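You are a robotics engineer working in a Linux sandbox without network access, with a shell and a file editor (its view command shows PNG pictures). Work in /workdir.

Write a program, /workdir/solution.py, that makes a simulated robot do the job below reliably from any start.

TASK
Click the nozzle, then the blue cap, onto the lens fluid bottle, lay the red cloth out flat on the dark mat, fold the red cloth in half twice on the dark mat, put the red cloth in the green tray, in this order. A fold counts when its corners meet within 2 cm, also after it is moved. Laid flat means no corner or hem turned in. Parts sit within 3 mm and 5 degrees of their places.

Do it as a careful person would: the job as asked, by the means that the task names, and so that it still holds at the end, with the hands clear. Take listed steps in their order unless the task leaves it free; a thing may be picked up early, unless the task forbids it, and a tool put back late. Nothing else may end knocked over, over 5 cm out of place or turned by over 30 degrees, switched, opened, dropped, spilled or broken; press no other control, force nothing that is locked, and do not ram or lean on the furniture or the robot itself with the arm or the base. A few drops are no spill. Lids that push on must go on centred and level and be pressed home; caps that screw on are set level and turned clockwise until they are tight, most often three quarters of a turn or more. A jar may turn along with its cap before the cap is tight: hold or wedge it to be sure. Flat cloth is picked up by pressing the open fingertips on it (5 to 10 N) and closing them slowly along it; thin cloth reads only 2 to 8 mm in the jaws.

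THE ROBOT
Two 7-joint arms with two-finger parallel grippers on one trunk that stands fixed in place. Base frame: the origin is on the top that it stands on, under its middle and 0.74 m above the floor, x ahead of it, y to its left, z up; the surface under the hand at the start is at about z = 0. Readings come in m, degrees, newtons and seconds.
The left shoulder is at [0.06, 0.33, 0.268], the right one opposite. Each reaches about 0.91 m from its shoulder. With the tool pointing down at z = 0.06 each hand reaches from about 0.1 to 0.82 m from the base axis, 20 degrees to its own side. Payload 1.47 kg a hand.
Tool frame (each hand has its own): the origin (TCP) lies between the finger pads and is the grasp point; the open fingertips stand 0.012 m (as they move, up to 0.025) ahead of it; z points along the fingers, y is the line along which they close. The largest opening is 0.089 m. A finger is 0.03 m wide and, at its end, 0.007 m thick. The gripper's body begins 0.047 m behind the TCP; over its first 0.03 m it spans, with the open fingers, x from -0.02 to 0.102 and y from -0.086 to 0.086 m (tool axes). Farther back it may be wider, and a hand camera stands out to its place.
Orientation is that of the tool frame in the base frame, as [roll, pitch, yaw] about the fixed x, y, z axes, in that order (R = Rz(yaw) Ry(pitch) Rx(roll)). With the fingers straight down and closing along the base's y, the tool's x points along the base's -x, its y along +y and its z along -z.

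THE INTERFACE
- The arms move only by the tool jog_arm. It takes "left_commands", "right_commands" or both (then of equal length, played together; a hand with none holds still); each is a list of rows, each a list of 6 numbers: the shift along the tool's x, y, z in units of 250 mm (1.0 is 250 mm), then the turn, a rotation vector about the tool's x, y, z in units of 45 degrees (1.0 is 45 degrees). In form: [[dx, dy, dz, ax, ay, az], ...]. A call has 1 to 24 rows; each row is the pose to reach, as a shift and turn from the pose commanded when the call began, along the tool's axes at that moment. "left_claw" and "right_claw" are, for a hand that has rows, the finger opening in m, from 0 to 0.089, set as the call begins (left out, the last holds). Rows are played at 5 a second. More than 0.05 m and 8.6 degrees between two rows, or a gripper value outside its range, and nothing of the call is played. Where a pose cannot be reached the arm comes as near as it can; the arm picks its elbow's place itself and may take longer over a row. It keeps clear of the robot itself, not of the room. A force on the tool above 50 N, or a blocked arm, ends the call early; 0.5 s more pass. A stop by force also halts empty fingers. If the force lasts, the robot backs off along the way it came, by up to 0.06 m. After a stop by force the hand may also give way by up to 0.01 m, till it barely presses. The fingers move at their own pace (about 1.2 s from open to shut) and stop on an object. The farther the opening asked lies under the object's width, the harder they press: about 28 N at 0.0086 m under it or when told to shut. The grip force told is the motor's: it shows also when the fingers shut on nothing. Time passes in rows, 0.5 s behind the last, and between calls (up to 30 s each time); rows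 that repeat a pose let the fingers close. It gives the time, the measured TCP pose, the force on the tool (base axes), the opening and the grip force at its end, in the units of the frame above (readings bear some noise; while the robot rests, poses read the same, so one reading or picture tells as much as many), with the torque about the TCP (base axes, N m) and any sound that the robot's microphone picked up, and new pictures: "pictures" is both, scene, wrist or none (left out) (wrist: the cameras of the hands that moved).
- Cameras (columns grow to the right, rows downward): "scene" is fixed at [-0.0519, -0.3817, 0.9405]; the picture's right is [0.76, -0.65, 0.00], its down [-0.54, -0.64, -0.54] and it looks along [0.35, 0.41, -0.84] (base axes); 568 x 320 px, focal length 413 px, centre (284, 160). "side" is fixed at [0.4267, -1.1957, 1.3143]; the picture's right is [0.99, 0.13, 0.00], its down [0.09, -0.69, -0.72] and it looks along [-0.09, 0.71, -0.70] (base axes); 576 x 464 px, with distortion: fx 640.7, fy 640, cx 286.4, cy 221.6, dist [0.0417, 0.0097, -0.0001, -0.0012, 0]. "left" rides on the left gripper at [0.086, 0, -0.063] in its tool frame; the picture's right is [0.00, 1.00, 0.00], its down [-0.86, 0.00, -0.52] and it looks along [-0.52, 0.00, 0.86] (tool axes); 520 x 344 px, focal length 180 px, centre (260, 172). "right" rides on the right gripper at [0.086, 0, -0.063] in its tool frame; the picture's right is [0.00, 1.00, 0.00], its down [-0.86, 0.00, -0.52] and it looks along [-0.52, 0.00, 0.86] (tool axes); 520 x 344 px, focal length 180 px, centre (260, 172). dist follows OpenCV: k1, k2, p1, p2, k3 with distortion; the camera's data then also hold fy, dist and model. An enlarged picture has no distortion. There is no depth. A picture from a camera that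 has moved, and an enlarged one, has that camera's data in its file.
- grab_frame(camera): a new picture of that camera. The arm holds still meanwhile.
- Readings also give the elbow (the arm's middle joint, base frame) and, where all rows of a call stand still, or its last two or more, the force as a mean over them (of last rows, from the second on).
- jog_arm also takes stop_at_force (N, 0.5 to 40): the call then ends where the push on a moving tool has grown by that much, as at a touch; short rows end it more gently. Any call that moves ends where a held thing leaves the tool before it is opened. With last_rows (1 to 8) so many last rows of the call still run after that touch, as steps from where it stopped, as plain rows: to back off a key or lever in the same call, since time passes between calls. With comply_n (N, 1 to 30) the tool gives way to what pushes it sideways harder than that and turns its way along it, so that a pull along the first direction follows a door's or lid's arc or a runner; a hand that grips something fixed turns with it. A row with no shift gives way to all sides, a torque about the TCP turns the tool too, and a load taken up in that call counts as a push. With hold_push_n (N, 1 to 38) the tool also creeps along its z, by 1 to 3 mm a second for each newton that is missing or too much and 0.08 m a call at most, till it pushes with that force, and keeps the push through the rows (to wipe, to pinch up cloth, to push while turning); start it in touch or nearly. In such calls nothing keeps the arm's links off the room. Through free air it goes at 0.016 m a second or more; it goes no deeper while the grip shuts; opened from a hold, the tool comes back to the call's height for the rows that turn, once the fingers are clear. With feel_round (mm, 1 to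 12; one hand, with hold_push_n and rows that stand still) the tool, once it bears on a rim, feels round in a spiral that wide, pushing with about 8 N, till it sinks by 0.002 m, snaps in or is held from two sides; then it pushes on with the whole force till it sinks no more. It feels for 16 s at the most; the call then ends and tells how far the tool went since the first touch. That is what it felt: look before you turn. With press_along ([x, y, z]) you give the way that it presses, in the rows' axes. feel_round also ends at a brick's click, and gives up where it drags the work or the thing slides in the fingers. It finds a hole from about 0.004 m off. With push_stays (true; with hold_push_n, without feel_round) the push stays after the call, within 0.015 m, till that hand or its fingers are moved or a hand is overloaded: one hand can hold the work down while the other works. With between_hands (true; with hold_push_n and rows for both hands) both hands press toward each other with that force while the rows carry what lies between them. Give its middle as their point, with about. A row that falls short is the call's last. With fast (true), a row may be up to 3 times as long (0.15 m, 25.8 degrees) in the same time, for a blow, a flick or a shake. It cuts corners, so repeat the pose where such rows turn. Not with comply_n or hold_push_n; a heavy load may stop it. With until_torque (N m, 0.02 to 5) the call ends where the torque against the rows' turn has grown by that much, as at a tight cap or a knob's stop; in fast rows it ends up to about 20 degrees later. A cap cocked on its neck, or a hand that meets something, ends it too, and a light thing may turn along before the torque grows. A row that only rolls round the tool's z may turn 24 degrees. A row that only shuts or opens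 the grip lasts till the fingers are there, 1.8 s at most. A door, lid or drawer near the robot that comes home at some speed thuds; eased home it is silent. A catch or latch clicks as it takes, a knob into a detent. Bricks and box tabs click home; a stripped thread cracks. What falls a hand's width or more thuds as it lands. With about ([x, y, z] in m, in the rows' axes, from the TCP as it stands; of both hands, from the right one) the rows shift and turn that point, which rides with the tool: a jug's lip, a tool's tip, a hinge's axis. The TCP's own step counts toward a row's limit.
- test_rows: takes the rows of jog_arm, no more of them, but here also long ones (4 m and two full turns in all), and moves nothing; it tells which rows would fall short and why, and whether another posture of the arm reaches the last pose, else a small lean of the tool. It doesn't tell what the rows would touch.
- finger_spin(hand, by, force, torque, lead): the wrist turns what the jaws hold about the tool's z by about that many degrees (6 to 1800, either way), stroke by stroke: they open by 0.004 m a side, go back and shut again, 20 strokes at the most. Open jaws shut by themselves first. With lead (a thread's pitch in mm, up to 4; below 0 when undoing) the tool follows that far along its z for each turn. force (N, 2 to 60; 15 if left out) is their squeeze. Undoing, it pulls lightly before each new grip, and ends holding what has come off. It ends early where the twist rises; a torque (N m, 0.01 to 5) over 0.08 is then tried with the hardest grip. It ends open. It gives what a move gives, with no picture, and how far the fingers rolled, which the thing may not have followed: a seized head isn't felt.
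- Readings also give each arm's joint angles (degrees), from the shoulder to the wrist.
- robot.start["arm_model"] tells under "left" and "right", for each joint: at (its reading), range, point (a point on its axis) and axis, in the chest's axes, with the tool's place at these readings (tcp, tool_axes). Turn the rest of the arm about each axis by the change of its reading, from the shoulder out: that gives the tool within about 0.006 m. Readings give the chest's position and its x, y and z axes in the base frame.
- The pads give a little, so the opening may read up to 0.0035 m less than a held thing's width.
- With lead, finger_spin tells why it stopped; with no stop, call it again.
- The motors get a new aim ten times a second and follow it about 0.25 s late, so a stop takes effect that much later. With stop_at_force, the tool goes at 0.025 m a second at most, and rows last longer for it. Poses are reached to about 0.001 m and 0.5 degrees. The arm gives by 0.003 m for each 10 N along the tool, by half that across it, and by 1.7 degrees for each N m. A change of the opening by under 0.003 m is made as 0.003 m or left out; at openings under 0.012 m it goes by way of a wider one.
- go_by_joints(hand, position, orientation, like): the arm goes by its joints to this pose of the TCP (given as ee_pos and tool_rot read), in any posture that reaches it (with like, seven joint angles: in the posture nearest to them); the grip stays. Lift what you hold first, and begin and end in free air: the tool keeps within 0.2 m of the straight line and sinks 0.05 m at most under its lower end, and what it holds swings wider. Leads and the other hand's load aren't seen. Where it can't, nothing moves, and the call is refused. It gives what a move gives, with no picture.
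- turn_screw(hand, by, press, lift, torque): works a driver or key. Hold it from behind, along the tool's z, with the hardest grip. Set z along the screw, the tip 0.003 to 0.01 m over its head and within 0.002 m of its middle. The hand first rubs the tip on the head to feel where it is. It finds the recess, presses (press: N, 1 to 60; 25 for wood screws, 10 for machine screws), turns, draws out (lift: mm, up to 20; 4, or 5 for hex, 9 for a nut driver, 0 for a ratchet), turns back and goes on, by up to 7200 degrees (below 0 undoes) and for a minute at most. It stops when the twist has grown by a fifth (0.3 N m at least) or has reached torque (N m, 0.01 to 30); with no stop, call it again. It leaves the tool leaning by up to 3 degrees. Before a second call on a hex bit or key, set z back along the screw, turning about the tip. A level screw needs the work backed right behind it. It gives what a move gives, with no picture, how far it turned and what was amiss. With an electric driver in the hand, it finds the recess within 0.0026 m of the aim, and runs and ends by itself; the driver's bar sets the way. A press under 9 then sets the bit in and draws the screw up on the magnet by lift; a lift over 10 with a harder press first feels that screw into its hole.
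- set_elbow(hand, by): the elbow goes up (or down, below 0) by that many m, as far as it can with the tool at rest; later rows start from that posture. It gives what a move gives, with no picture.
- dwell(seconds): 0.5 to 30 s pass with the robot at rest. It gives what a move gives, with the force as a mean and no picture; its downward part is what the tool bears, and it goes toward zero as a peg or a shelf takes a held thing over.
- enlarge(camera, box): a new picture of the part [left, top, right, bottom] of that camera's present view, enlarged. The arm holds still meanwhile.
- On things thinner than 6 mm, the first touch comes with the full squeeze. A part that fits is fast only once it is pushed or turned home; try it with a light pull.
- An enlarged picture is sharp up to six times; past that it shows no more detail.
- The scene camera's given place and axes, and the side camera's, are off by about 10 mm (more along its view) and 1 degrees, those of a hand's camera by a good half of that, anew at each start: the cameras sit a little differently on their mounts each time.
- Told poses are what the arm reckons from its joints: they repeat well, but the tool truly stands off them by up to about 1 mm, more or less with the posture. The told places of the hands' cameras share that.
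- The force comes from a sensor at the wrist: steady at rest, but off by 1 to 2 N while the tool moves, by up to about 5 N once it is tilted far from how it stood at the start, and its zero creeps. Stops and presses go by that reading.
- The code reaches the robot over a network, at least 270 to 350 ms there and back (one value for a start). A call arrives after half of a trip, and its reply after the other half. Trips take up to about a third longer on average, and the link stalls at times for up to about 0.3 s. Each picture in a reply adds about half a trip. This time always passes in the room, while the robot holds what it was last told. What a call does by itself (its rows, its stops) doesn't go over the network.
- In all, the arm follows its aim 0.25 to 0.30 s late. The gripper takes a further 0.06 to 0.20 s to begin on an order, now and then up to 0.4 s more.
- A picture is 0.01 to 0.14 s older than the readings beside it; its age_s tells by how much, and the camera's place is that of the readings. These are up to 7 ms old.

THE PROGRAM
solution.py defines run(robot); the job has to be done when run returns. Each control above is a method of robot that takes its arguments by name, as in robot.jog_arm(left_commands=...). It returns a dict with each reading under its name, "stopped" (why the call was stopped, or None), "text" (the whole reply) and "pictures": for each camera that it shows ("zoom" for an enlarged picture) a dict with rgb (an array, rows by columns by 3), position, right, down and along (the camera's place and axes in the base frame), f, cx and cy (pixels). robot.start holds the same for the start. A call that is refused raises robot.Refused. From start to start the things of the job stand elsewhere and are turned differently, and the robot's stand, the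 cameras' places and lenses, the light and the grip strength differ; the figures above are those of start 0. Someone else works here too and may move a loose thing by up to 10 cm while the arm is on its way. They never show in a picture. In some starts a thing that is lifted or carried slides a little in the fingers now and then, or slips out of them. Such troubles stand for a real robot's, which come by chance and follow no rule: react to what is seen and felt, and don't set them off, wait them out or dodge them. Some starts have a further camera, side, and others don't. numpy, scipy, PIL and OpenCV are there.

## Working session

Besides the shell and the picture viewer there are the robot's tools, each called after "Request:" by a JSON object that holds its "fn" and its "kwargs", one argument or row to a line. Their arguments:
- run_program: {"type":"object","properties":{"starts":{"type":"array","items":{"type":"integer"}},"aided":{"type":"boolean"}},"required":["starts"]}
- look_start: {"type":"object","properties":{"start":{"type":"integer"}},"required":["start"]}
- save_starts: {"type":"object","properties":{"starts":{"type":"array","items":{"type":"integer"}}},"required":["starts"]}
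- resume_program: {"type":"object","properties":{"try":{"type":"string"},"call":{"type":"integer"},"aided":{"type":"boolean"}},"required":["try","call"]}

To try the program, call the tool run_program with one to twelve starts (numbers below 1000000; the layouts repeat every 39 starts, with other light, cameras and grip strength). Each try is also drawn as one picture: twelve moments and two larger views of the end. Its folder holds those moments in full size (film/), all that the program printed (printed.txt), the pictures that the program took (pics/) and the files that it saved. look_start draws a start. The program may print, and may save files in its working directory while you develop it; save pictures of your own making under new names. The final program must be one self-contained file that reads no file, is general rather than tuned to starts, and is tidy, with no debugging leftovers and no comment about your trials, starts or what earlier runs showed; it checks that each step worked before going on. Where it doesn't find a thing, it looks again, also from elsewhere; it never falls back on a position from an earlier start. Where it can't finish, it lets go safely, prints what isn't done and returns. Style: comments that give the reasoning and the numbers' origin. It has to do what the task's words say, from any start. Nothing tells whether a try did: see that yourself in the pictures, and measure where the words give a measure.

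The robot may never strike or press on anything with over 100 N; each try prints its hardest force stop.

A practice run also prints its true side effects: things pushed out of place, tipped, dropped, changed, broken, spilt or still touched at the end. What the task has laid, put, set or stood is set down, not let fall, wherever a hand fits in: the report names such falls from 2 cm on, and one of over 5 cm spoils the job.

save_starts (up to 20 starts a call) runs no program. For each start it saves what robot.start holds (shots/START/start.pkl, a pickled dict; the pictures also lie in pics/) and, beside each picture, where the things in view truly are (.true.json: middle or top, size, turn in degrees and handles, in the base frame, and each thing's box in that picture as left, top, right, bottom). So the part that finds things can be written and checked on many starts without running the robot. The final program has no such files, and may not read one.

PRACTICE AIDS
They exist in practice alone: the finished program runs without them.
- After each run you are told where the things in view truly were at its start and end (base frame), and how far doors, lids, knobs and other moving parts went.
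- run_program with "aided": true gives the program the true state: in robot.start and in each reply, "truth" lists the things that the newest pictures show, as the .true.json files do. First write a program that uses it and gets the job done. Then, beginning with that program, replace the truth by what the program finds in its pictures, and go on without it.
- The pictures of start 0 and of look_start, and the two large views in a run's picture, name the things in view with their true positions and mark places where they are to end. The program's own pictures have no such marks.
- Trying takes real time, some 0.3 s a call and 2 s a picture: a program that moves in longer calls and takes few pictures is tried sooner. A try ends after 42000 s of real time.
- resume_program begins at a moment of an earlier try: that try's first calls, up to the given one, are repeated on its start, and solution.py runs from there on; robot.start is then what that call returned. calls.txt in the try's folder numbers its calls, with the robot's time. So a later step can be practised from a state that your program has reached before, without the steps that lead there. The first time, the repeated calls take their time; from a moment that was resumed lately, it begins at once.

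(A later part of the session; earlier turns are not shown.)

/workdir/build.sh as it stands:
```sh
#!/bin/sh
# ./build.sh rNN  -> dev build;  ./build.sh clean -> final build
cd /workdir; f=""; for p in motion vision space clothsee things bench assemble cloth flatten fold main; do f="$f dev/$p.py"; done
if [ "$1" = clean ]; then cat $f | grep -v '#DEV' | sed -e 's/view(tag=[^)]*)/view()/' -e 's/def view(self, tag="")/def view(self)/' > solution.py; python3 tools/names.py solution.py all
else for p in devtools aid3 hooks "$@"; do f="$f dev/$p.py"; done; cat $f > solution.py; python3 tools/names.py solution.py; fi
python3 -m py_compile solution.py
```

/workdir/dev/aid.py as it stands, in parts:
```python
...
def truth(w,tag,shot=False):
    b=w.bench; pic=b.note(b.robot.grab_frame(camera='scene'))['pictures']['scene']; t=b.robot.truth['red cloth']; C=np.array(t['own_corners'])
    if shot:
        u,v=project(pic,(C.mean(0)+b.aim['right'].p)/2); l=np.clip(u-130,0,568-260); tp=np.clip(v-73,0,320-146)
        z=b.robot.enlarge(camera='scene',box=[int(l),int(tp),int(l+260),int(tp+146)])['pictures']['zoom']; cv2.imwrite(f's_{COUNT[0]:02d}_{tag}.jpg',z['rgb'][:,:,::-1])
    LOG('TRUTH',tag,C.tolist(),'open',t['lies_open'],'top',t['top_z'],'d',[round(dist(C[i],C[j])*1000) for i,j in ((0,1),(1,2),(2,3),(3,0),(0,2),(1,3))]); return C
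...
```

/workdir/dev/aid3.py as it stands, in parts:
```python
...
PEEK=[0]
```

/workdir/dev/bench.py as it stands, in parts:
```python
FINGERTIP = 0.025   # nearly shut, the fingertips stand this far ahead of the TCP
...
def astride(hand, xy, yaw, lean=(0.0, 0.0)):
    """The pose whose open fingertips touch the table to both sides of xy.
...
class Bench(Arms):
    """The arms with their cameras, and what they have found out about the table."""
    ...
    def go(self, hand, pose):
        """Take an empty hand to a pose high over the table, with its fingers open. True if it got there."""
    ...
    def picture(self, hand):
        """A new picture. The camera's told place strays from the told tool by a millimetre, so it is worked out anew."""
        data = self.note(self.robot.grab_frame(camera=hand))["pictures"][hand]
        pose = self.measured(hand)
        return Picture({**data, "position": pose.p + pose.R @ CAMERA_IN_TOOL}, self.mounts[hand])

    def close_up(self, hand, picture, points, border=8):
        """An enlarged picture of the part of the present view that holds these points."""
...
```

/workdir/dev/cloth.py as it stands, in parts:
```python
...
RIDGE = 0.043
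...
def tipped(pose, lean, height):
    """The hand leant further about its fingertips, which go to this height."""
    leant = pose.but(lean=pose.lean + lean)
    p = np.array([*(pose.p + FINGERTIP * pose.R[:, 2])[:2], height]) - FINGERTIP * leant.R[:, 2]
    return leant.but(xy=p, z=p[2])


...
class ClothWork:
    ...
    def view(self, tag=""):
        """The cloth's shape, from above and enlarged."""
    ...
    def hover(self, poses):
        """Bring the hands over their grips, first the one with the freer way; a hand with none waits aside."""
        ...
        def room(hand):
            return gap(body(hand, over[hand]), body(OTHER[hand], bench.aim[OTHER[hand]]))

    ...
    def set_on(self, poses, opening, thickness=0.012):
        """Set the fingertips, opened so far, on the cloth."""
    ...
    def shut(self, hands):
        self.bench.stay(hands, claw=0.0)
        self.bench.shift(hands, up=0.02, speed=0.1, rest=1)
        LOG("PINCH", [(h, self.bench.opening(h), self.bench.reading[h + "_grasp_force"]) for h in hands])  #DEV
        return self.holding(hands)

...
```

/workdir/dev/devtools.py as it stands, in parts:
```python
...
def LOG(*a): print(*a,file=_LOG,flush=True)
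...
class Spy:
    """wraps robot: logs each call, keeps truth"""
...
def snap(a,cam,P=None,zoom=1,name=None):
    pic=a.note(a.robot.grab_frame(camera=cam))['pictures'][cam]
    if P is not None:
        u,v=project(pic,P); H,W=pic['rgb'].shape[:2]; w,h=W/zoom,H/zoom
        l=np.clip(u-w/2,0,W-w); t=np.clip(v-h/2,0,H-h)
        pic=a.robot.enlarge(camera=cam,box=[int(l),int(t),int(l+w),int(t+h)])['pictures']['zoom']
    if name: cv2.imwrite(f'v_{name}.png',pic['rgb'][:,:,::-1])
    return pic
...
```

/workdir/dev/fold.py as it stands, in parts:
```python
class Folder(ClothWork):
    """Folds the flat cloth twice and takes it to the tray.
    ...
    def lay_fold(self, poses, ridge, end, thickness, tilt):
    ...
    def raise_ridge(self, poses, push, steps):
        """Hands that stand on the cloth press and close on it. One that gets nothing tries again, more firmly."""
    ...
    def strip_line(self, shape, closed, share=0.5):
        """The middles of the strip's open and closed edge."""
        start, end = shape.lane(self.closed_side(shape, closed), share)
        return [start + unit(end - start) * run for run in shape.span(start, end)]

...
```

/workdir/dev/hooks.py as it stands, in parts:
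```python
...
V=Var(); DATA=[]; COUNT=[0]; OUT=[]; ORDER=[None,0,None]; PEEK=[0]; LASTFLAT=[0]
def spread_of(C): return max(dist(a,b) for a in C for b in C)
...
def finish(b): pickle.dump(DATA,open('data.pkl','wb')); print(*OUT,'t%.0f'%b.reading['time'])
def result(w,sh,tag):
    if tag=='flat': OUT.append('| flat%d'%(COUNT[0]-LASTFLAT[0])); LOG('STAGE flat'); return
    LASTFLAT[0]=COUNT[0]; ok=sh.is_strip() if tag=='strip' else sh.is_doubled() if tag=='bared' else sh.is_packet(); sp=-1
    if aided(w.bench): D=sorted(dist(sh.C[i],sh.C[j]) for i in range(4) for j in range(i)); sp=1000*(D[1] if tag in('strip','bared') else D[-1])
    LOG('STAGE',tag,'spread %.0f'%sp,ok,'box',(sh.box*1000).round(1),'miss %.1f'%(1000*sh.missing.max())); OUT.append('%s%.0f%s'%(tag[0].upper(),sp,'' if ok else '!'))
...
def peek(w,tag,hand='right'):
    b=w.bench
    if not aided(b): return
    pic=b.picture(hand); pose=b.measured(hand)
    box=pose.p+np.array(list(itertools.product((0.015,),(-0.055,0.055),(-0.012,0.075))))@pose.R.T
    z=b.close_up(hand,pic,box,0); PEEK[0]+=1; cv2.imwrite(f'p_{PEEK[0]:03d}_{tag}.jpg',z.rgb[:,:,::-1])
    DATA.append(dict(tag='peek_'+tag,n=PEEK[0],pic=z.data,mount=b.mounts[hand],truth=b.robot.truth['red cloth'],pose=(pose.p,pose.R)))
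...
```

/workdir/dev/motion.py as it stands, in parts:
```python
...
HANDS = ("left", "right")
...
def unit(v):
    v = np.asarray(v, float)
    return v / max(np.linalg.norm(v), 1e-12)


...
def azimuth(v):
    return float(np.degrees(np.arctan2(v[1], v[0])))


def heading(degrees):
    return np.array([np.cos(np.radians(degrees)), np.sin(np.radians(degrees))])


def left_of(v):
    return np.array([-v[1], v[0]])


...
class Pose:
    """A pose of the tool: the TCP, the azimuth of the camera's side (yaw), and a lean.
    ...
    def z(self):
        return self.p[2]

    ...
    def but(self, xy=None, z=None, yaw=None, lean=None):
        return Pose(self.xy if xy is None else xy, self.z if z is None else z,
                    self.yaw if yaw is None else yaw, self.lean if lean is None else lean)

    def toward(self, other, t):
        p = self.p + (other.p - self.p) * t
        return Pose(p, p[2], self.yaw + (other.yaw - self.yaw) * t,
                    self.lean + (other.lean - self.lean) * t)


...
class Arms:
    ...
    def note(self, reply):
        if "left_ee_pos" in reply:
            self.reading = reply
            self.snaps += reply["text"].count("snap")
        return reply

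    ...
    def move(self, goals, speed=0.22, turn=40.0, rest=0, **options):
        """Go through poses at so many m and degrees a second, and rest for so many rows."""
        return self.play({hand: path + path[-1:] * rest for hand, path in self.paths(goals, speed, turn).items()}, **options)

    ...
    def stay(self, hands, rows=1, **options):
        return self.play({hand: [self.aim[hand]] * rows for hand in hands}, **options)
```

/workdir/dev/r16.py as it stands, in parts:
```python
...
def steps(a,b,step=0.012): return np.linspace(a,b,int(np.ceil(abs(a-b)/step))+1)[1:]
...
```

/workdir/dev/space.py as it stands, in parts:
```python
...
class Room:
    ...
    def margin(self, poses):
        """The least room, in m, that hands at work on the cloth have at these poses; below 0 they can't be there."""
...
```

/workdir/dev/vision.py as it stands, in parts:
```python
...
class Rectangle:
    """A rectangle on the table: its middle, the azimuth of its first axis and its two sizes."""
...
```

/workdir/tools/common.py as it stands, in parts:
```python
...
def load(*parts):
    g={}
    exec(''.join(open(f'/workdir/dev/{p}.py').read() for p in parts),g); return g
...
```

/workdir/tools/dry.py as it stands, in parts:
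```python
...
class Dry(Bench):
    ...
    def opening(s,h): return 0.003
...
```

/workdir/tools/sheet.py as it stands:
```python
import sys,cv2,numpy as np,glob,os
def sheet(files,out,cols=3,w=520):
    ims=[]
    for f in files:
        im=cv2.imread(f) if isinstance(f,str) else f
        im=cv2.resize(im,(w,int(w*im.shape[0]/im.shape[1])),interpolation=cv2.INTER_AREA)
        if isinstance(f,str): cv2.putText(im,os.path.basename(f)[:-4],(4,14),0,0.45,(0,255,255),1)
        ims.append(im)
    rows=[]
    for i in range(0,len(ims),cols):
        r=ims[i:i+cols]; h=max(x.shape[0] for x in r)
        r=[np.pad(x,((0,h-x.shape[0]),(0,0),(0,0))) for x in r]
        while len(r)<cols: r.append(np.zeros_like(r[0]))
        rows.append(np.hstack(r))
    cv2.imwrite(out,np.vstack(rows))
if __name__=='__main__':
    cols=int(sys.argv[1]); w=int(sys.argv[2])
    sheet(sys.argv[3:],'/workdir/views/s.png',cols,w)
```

```bash
cd /workdir && cat > dev/res2.py <<'E'
import glob,os,re
def resume(robot):
    run='/workdir/runs/'+RESUME; log=open(run+'/log.txt').read()
    b=Bench(Spy(robot)); r=b.room
    l=[l for l in log.split('\n') if l.startswith('CALIB')][-1]; b.mounts=eval(l[l.index('{'):],{'array':np.array}); mid=np.array(re.findall(r'\[([^\]]*)\]',l)[0].split(),float); r.mat=Rectangle(mid,0,(.45,.5))
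    l=[l for l in log.split('\n') if l.startswith('TRAY')][0]; r.tray=Rectangle(np.array(re.findall(r'\[([^\]]*)\]',l)[0].split(),float),float(l.split(']')[1].split()[0]),(.222,.222))
    b.note(b.robot.grab_frame(camera='scene')); T=b.robot.truth; s=int(run.split('start')[-1])%39
    for f in glob.glob(f'/workdir/shots/{s}/pics/*.true.json'):
        for q in json.load(open(f))['things']: T.setdefault(q['name'],q)
    r.things['bottle']=np.array(T['lens fluid bottle']['centre'][:2]); r.things['cloth']=np.array(T['red cloth']['centre'][:2])
    b.parking['left']=Pose((0.26,max(0.48,mid[1]+0.36)),0.28,10); V.seed=0
    f=[l for l in log.split('\n') if l.startswith('FOLD1')]
    return b,heading(float(f[0].split()[1])-90)
def pop():
    L=[l for l in open('/workdir/queue.txt') if l.strip()]; open('/workdir/queue.txt','w').writelines(L[1:]); return eval('dict(%s)'%L[0]),L[0].strip()
def run(robot):
    b,closed=resume(robot); spec,text=pop(); LOG('SPEC',text); print(text); fo=Folder(b)
    try: experiment(fo,closed,spec)
    except Exception: LOG("EXC", traceback.format_exc()); print("BUG")
    finish(b)
E
cat > dev/r23.py <<'E'
RESUME='051_start10'
def shot(w,tag,hand,pts=None):
    b=w.bench; pic=b.picture(hand); z=pic if pts is None else b.close_up(hand,pic,pts,0); PEEK[0]+=1; cv2.imwrite(f'p_{PEEK[0]:03d}_{tag}.jpg',z.rgb[:,:,::-1])
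    DATA.append(dict(tag='shot_'+tag,n=PEEK[0],pic=z.data,mount=b.mounts[hand],truth=b.robot.truth.get('red cloth'),aim={k:(p.p,p.yaw,p.lean) for k,p in b.aim.items()}))
def fixed(w,tag,P,cam='scene',zoom=3):
    b=w.bench
    if cam not in b.robot.start['pictures'] and cam!='scene': return
    pic=snap(b,cam,P,zoom); PEEK[0]+=1; cv2.imwrite(f'p_{PEEK[0]:03d}_{tag}.jpg',pic['rgb'][:,:,::-1])
def where(w,tag,A,way):
    b=w.bench; b.note(b.robot.grab_frame(camera='scene')); C=np.array(b.robot.truth['red cloth']['own_corners'])[ORDER[0]]; P=(C-A)*1000
    LOG('WH',tag,'w',(P[:,:2]@way).round().astype(int).tolist(),'n',(P[:,:2]@-left_of(way)).round().astype(int).tolist(),'z',P[:,2].round().astype(int).tolist(),'spread',round(1000*spread_of(C)))
def box_at(p,r): return p+np.array(list(itertools.product((-r,r),repeat=3)))
def experiment(fo,closed,s):
    b=fo.bench; shape=fo.view(tag='strip'); hem,edge=fo.strip_line(shape,closed); across=unit(edge-hem)
    C=shape.C[:,:2]-edge; e=-left_of(across); ORDER[0]=sorted(range(4),key=lambda k:(C[k]@e<0,(shape.C[k,2] if C[k]@e<0 else -shape.C[k,2]))); ORDER[1]=2
    H={'right':astride('right',edge-across*(s['ov']-0.015),azimuth(across))}
    fo.hover(H); fo.set_on(H,RIDGE); fo.raise_ridge(H,7,3); fo.shut(H)
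    ridge=s.get('ridge',100); w=heading(ridge); top=Pose((0.40,b.room.mat.middle[1]-0.12),0.37,ridge); A=top.p-(0,0,FINGERTIP)
    b.move({'right':[b.aim['right'].but(z=0.25,lean=(0,0)),top]},speed=0.12,rest=3); where(fo,'cone',A,w)
    E=A-(0,0,0.133); beta=s.get('beta',80)
    wait=Pose(E[:2]+w*0.16,E[2]+0.03,ridge,-w*beta)
    b.go('left',Pose(wait.xy+w*0.08,0.28,ridge)); b.move({'left':wait},rest=1); LOG('MARGIN',b.room.margin(b.aim))
    shot(fo,'above','right',box_at(E,0.06)); shot(fo,'front','left',box_at(E+(0,0,0.02),0.09)); fixed(fo,'scene',E)
    if s.get('side'):
        for d in (-80,80):
            b.move({'right':top.but(yaw=ridge+d)},rest=3); shot(fo,'side','left',box_at(E+(0,0,0.02),0.09))
        b.move({'right':top},rest=3)
    catch=Pose(E[:2]+w*(0.007+s['du']),E[2]+s['dz'],ridge,-w*beta)
    b.move({'left':catch},speed=0.1,rest=1); shot(fo,'at','right',box_at(E,0.06))
    b.stay(['left'],claw=0.0); b.stay(['left'],2); LOG('CAUGHT',b.opening('left'),b.opening('right'),b.room.margin(b.aim)); where(fo,'caught',A,w); shot(fo,'caught','right',box_at(E,0.06))
    rel=catch.p-A; r0=np.array([rel[:2]@w,rel[2]]); steps=[]
    for t in np.linspace(0,1,7)[1:]:
        a=np.radians(90*t); q=np.array([r0[0]*np.cos(a)-r0[1]*np.sin(a),r0[0]*np.sin(a)+r0[1]*np.cos(a)]); z=A[2]-0.10*t
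        steps.append({'right':tipped(top,w*s['leanH']*t,z),'left':Pose(A[:2]+w*q[0],z+q[1],ridge,-w*beta*(1-t))})
    LOG('MARGINS',[round(1000*b.room.margin(st)) for st in steps])
    b.move({h:[st[h] for st in steps] for h in HANDS},speed=0.1,turn=30,rest=4); A=A-(0,0,0.10)
    where(fo,'level',A,w); fixed(fo,'scene',A+(0,0.06,-0.07)); shot(fo,'level','left',box_at(A+(*w*0.1,-0.08),0.07))
    end=np.array([0.47,b.room.mat.middle[1]-0.05]); fo.trail=[]
    fo.lay_fold(steps[-1],ridge,end,0.012,s.get('tilt',35))
    shape=fo.view(tag='packet'); result(fo,shape,'packet')
E
echo "ov=0.015,du=0.015,dz=0.012,leanH=30,side=1" > queue.txt; ./build.sh r23 res2
```

```text
UNDEFINED BARE in fold_twice
```

Request:
{"fn": "resume_program", "kwargs": {
  "try": "051_start10",
  "call": 119,
  "aided": true
}}

```text
start 10: the program ran to its end; ended at 342 s after 62 calls; force stops 0; side effects: none; picture: runs/052_start10/film.png
truly, at the start (base frame, m): lens fluid bottle middle [0.244, -0.098, 0.037], turned -67.0 degrees; white dropper nozzle middle [0.056, -0.167, 0.014], turned -65.0 degrees; blue dropper cap middle [0.172, -0.03, 0.01], turned 47.0 degrees; red cloth middle [0.238, -0.243, 0.017], its own corners [[0.153, -0.178, 0.005], [0.189, -0.248, 0.001], [0.229, -0.37, 0.001], [0.372, -0.255, 0.001]], 31% lying open; dark mat top [0.355, 0.23, 0.0], turned 90.0 degrees; cloth tray top [0.526, -0.136, 0.004], turned -94.0 degrees; pegged wooden platter middle [0.255, -0.57, 0.019], turned -90.0 degrees; iron carousel foot middle [0.265, -0.825, 0.042], turned -90.0 degrees; red spindle knob middle [0.07, -0.665, 0.01], turned 90.0 degrees; grey lens cup middle [0.07, -0.755, 0.011], turned 90.0 degrees; brass collar middle [0.07, -0.585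, 0.004], turned 90.0 degrees; green tray middle [0.526, -0.136, 0.011], turned -94.0 degrees; nylon glide ring middle [0.07, -0.495, 0.006], turned 90.0 degrees; yellow-taped lens middle [0.265, -0.99, 0.024], turned -70.0 degrees; blue-taped lens middle [0.165, -0.99, 0.029], turned -80.0 degrees
truly, at the end (base frame, m): lens fluid bottle middle [0.244, -0.098, 0.037], turned -67.0 degrees; white dropper nozzle middle [0.056, -0.167, 0.014], turned -65.0 degrees; blue dropper cap middle [0.172, -0.03, 0.01], turned 47.0 degrees; red cloth middle [0.396, 0.152, 0.008], its own corners [[0.447, 0.319, 0.001], [0.299, 0.12, 0.001], [0.322, 0.109, 0.001], [0.396, 0.284, 0.001]], 44% lying open; dark mat top [0.355, 0.23, 0.0], turned 90.0 degrees; cloth tray top [0.526, -0.136, 0.004], turned -94.0 degrees; green tray middle [0.526, -0.136, 0.011], turned -94.0 degrees; pegged wooden platter middle [0.255, -0.57, 0.019], turned -90.0 degrees
ov=0.015,du=0.015,dz=0.012,leanH=30,side=1
P248! t340
```

```bash
cd /workdir && grep -v "^  #" runs/052_start10/log.txt | cut -c1-220; python3 tools/sheet.py 4 480 runs/052_start10/v_*.jpg runs/052_start10/p_*.jpg
```

```text
SPEC ov=0.015,du=0.015,dz=0.012,leanH=30,side=1
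LOOK 1 strip call 4 t 239.1 area 0.526 open 0.52 top 0.007 sides [148. 295. 149. 297.] miss [3. 3. 3. 1.] d [292, 6, 290, 7, 297, 286] [(0, 81), (None, 87), (None, 93), (2, 94)] hems [140. 299. 143. 296.]
RAISE 0 [('right', 0.0015)]
PINCH [('right', 0.0015, 27.4)]
WH cone w [-8, 23, -13, -18] n [9, -39, -32, -19] z [-179, -196, -199, -185] spread 59
MARGIN 0.05180810261133617
CAUGHT 0.0027 0.0015 0.03739771643031338
WH caught w [-23, 27, -12, -16] n [11, 5, -32, -25] z [-180, -196, -199, -187] spread 54
MARGINS [41, 44, 47, 50, 43, 25]
WH level w [167, 194, 28, 2] n [4, 15, -7, -11] z [-40, 13, -209, -203] spread 290
OFF hung 2 e [5, 17, 28, 41] u [113, 139, -32, -56] z [129, 182, 1, 10] top 0.218 spread 261
OFF laid 2 e [-45, 13, -171, -149] u [113, 134, -29, -44] z [1, 13, 1, 1] top 0.054 spread 247
OFF released 2 e [-40, 17, -164, -143] u [115, 141, -29, -44] z [1, 1, 1, 1] top 0.027 spread 248
LOOK 2 packet call 62 t 340.4 area 0.454 open 0.44 top 0.027 sides [164. 306. 164. 306.] miss [77. 16. 55.  8.] d [248, 25, 190, 62, 244, 191] [(None, 126), (0, 94), (3, 138), (None, 111), (None, 147), (None, 80)] hems [
STAGE packet spread 248 False box [163.9 306.5] miss 76.7
```

View /workdir/views/s.png

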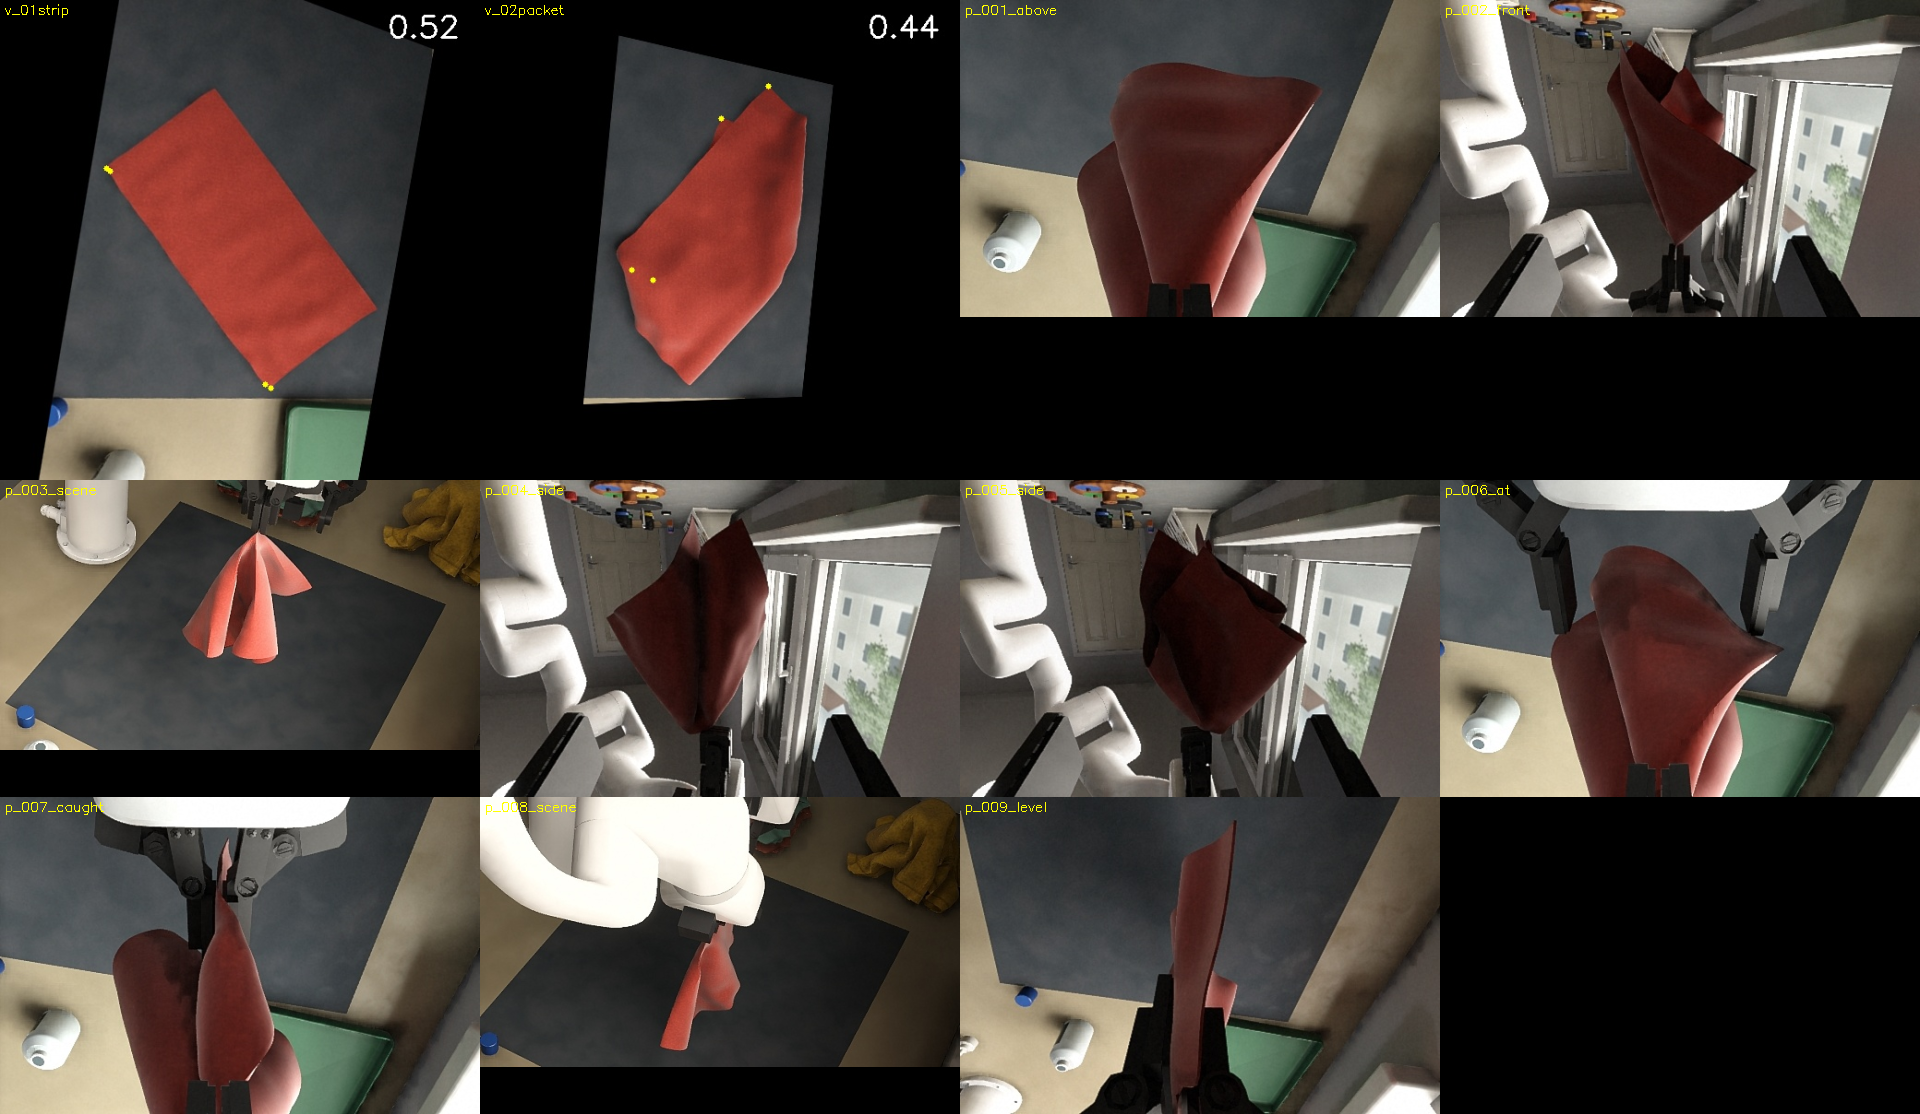

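```bash
cd /workdir
cat > dev/r24.py <<'E'
BARE=()
def experiment(fo,closed,s):
    b=fo.bench; shape=fo.view(tag='strip'); hem,M=fo.strip_line(shape,closed); u=unit(M-hem); e=left_of(u); hand='left'
    C=shape.C[:,:2]-M; ORDER[0]=sorted(range(4),key=lambda k:(C[k]@e>0,shape.C[k,2])); ORDER[1]=2
    A=np.array([*M,0]); sgn=1
    def wh(tag):
        b.note(b.robot.grab_frame(camera='scene')); C=np.array(b.robot.truth['red cloth']['own_corners'])[ORDER[0]]; P=(C-A)*1000
        LOG('WH',tag,'e',(P[:,:2]@e).round().astype(int).tolist(),'u',(P[:,:2]@u).round().astype(int).tolist(),'z',P[:,2].round().astype(int).tolist(),'spread',round(1000*spread_of(C)))
    wh('start'); R=0.148-s['inset']; op=0.03; depth=s['depth']
    pose=astride(hand,M+e*R+u*(op/2-depth),azimuth(e)-180,-u*10); shut=pose.but(xy=pose.xy-u*(op-0.0055)/2)
    fo.hover({hand:pose}); fo.set_on({hand:pose},op,0.018); b.stay([hand],2,hold_push_n=4)
    for share in (0.5,1.0): b.move({hand:pose.toward(shut,share).but(z=b.aim[hand].z)},rest=1,hold_push_n=4,claw=op-share*(op-0.0055))
    fo.shut([hand]); peek(fo,'grip',hand); y0=pose.yaw
    def at(phi,r,h): return Pose(M+heading(azimuth(e)+phi)*r,FINGERTIP+h,y0+phi)
    prev=0
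    for phi,r,h in s['path']:
        steps=[at(*(np.array(last)+(np.array((phi,r,h))-last)*t)) for t in np.linspace(0,1,int(abs(phi-last[0])/10)+2)[1:]] if prev else [at(phi,r,h)]
        b.move({hand:steps},speed=0.08,rest=1); last=(phi,r,h); prev=1; wh('phi%d'%phi); fixed(fo,'phi%d'%phi,A-np.array([*u*0.07,0]),zoom=2.2)
    b.stay([hand],2,claw=0.022); a=b.aim[hand]; b.move({hand:[a.but(xy=a.xy+u*0.03,z=a.z+0.004),a.but(xy=a.xy+u*0.03,z=0.2)]},speed=0.08); wh('released')
    fo.room.things['cloth']=M-u*0.07-e*0.07; shape=fo.view(tag='packet'); result(fo,shape,'packet')
E
cat > queue.txt <<'E'
inset=0.017,depth=0.017,path=((10,.125,.035),(45,.122,.045),(90,.122,.045),(120,.122,.045),(150,.122,.045),(170,.125,.035),(180,.128,.015))
inset=0.017,depth=0.017,path=((10,.11,.06),(45,.095,.09),(90,.095,.09),(120,.095,.09),(150,.10,.08),(170,.12,.05),(180,.128,.015))
E
./build.sh r23 r24 res2
```

```text
(no output)
```

Request:
{"fn": "resume_program", "kwargs": {
  "try": "051_start10",
  "call": 119,
  "aided": true
}}

```text
start 10: the program ran to its end; ended at 293 s after 50 calls; force stops 0; side effects: none; picture: runs/053_start10/film.png
truly, at the start (base frame, m): lens fluid bottle middle [0.244, -0.098, 0.037], turned -67.0 degrees; white dropper nozzle middle [0.056, -0.167, 0.014], turned -65.0 degrees; blue dropper cap middle [0.172, -0.03, 0.01], turned 47.0 degrees; red cloth middle [0.238, -0.243, 0.017], its own corners [[0.153, -0.178, 0.005], [0.189, -0.248, 0.001], [0.229, -0.37, 0.001], [0.372, -0.255, 0.001]], 31% lying open; dark mat top [0.355, 0.23, 0.0], turned 90.0 degrees; cloth tray top [0.526, -0.136, 0.004], turned -94.0 degrees; pegged wooden platter middle [0.255, -0.57, 0.019], turned -90.0 degrees; iron carousel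 foot middle [0.265, -0.825, 0.042], turned -90.0 degrees; red spindle knob middle [0.07, -0.665, 0.01], turned 90.0 degrees; grey lens cup middle [0.07, -0.755, 0.011], turned 90.0 degrees; brass collar middle [0.07, -0.585, 0.004], turned 90.0 degrees; green tray middle [0.526, -0.136, 0.011], turned -94.0 degrees; nylon glide ring middle [0.07, -0.495, 0.006], turned 90.0 degrees; yellow-taped lens middle [0.265, -0.99, 0.024], turned -70.0 degrees; blue-taped lens middle [0.165, -0.99, 0.029], turned -80.0 degrees
truly, at the end (base frame, m): lens fluid bottle middle [0.244, -0.098, 0.037], turned -67.0 degrees; white dropper nozzle middle [0.056, -0.167, 0.014], turned -65.0 degrees; blue dropper cap middle [0.172, -0.03, 0.01], turned 47.0 degrees; red cloth middle [0.369, 0.152, 0.001], its own corners [[0.405, -0.008, 0.001], [0.23, 0.223, 0.001], [0.225, 0.226, 0.004], [0.399, -0.004, 0.003]], 51% lying open; dark mat top [0.355, 0.23, 0.0], turned 90.0 degrees; cloth tray top [0.526, -0.136, 0.004], turned -94.0 degrees; green tray middle [0.526, -0.136, 0.011], turned -94.0 degrees; pegged wooden platter middle [0.255, -0.57, 0.019], turned -90.0 degrees
inset=0.017,depth=0.017,path=((10,.125,.035),(45,.122,.045),(90,.122,.045),(120,.122,.045),(150,.122,.045),(170,.125,.035),(180,.128,.015))
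P295! t292
```

Request:
{"fn": "resume_program", "kwargs": {
  "try": "051_start10",
  "call": 119,
  "aided": true
}}

```text
start 10: the program ran to its end; ended at 294 s after 50 calls; force stops 0; side effects: none; picture: runs/054_start10/film.png
truly, at the start (base frame, m): lens fluid bottle middle [0.244, -0.098, 0.037], turned -67.0 degrees; white dropper nozzle middle [0.056, -0.167, 0.014], turned -65.0 degrees; blue dropper cap middle [0.172, -0.03, 0.01], turned 47.0 degrees; red cloth middle [0.238, -0.243, 0.017], its own corners [[0.153, -0.178, 0.005], [0.189, -0.248, 0.001], [0.229, -0.37, 0.001], [0.372, -0.255, 0.001]], 31% lying open; dark mat top [0.355, 0.23, 0.0], turned 90.0 degrees; cloth tray top [0.526, -0.136, 0.004], turned -94.0 degrees; pegged wooden platter middle [0.255, -0.57, 0.019], turned -90.0 degrees; iron carousel foot middle [0.265, -0.825, 0.042], turned -90.0 degrees; red spindle knob middle [0.07, -0.665, 0.01], turned 90.0 degrees; grey lens cup middle [0.07, -0.755, 0.011], turned 90.0 degrees; brass collar middle [0.07, -0.585, 0.004], turned 90.0 degrees; green tray middle [0.526, -0.136, 0.011], turned -94.0 degrees; nylon glide ring middle [0.07, -0.495, 0.006], turned 90.0 degrees; yellow-taped lens middle [0.265, -0.99, 0.024], turned -70.0 degrees; blue-taped lens middle [0.165, -0.99, 0.029], turned -80.0 degrees
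truly, at the end (base frame, m): lens fluid bottle middle [0.244, -0.098, 0.037], turned -67.0 degrees; white dropper nozzle middle [0.056, -0.167, 0.014], turned -65.0 degrees; blue dropper cap middle [0.172, -0.03, 0.01], turned 47.0 degrees; red cloth middle [0.368, 0.151, 0.001], its own corners [[0.405, -0.008, 0.001], [0.229, 0.221, 0.001], [0.224, 0.224, 0.004], [0.4, -0.004, 0.003]], 52% lying open; dark mat top [0.355, 0.23, 0.0], turned 90.0 degrees; cloth tray top [0.526, -0.136, 0.004], turned -94.0 degrees; green tray middle [0.526, -0.136, 0.011], turned -94.0 degrees; pegged wooden platter middle [0.255, -0.57, 0.019], turned -90.0 degrees
inset=0.017,depth=0.017,path=((10,.11,.06),(45,.095,.09),(90,.095,.09),(120,.095,.09),(150,.10,.08),(170,.12,.05),(180,.128,.015))
P294! t293
```

```bash
cd /workdir && for r in 053 054; do grep -v "^  #" runs/${r}_start10/log.txt | grep -v LOOK | cut -c1-220; done; python3 tools/sheet.py 5 390 runs/053_start10/p_*.jpg runs/053_start10/v_02* runs/054_start10/p_*.jpg runs/054_start10/v_02*
```

```text
SPEC inset=0.017,depth=0.017,path=((10,.125,.035),(45,.122,.045),(90,.122,.045),(120,.122,.045),(150,.122,.045),(170,.125,.035),(180,.128,.015))
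WH start e [-150, -143, 142, 147] u [-144, -147, -144, -145] z [1, 3, 1, 4] spread 297
PINCH [('left', 0.0, 22.8)]
WH phi10 e [-150, -143, 140, 145] u [-144, -147, -147, -149] z [1, 3, 1, 4] spread 295
WH phi45 e [-150, -143, 140, 145] u [-144, -147, -147, -149] z [1, 3, 1, 4] spread 295
WH phi90 e [-150, -143, 140, 145] u [-144, -147, -147, -149] z [1, 3, 1, 4] spread 295
WH phi120 e [-150, -143, 140, 145] u [-144, -147, -147, -149] z [1, 3, 1, 4] spread 295
WH phi150 e [-150, -143, 140, 145] u [-144, -147, -147, -149] z [1, 3, 1, 4] spread 295
WH phi170 e [-150, -143, 140, 145] u [-144, -147, -147, -149] z [1, 3, 1, 4] spread 295
WH phi180 e [-150, -143, 140, 145] u [-144, -147, -147, -149] z [1, 3, 1, 4] spread 295
WH released e [-150, -143, 140, 145] u [-144, -147, -147, -149] z [1, 3, 1, 4] spread 295
STAGE packet spread 295 False box [150.8 299.9] miss 4.6
SPEC inset=0.017,depth=0.017,path=((10,.11,.06),(45,.095,.09),(90,.095,.09),(120,.095,.09),(150,.10,.08),(170,.12,.05),(180,.128,.015))
WH start e [-150, -143, 142, 147] u [-144, -147, -144, -145] z [1, 3, 1, 4] spread 297
PINCH [('left', 0.0, 22.0)]
WH phi10 e [-150, -144, 139, 144] u [-144, -146, -149, -151] z [1, 3, 1, 4] spread 294
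WH phi45 e [-150, -144, 139, 144] u [-144, -146, -149, -151] z [1, 3, 1, 4] spread 294
WH phi90 e [-150, -144, 139, 144] u [-144, -146, -149, -151] z [1, 3, 1, 4] spread 294
WH phi120 e [-150, -144, 139, 144] u [-144, -146, -149, -151] z [1, 3, 1, 4] spread 294
WH phi150 e [-150, -144, 139, 144] u [-144, -146, -149, -151] z [1, 3, 1, 4] spread 294
WH phi170 e [-150, -144, 139, 144] u [-144, -146, -149, -151] z [1, 3, 1, 4] spread 294
WH phi180 e [-150, -144, 139, 144] u [-144, -146, -149, -151] z [1, 3, 1, 4] spread 294
WH released e [-150, -144, 139, 144] u [-144, -146, -149, -151] z [1, 3, 1, 4] spread 294
STAGE packet spread 294 False box [151.  299.5] miss 4.7
```

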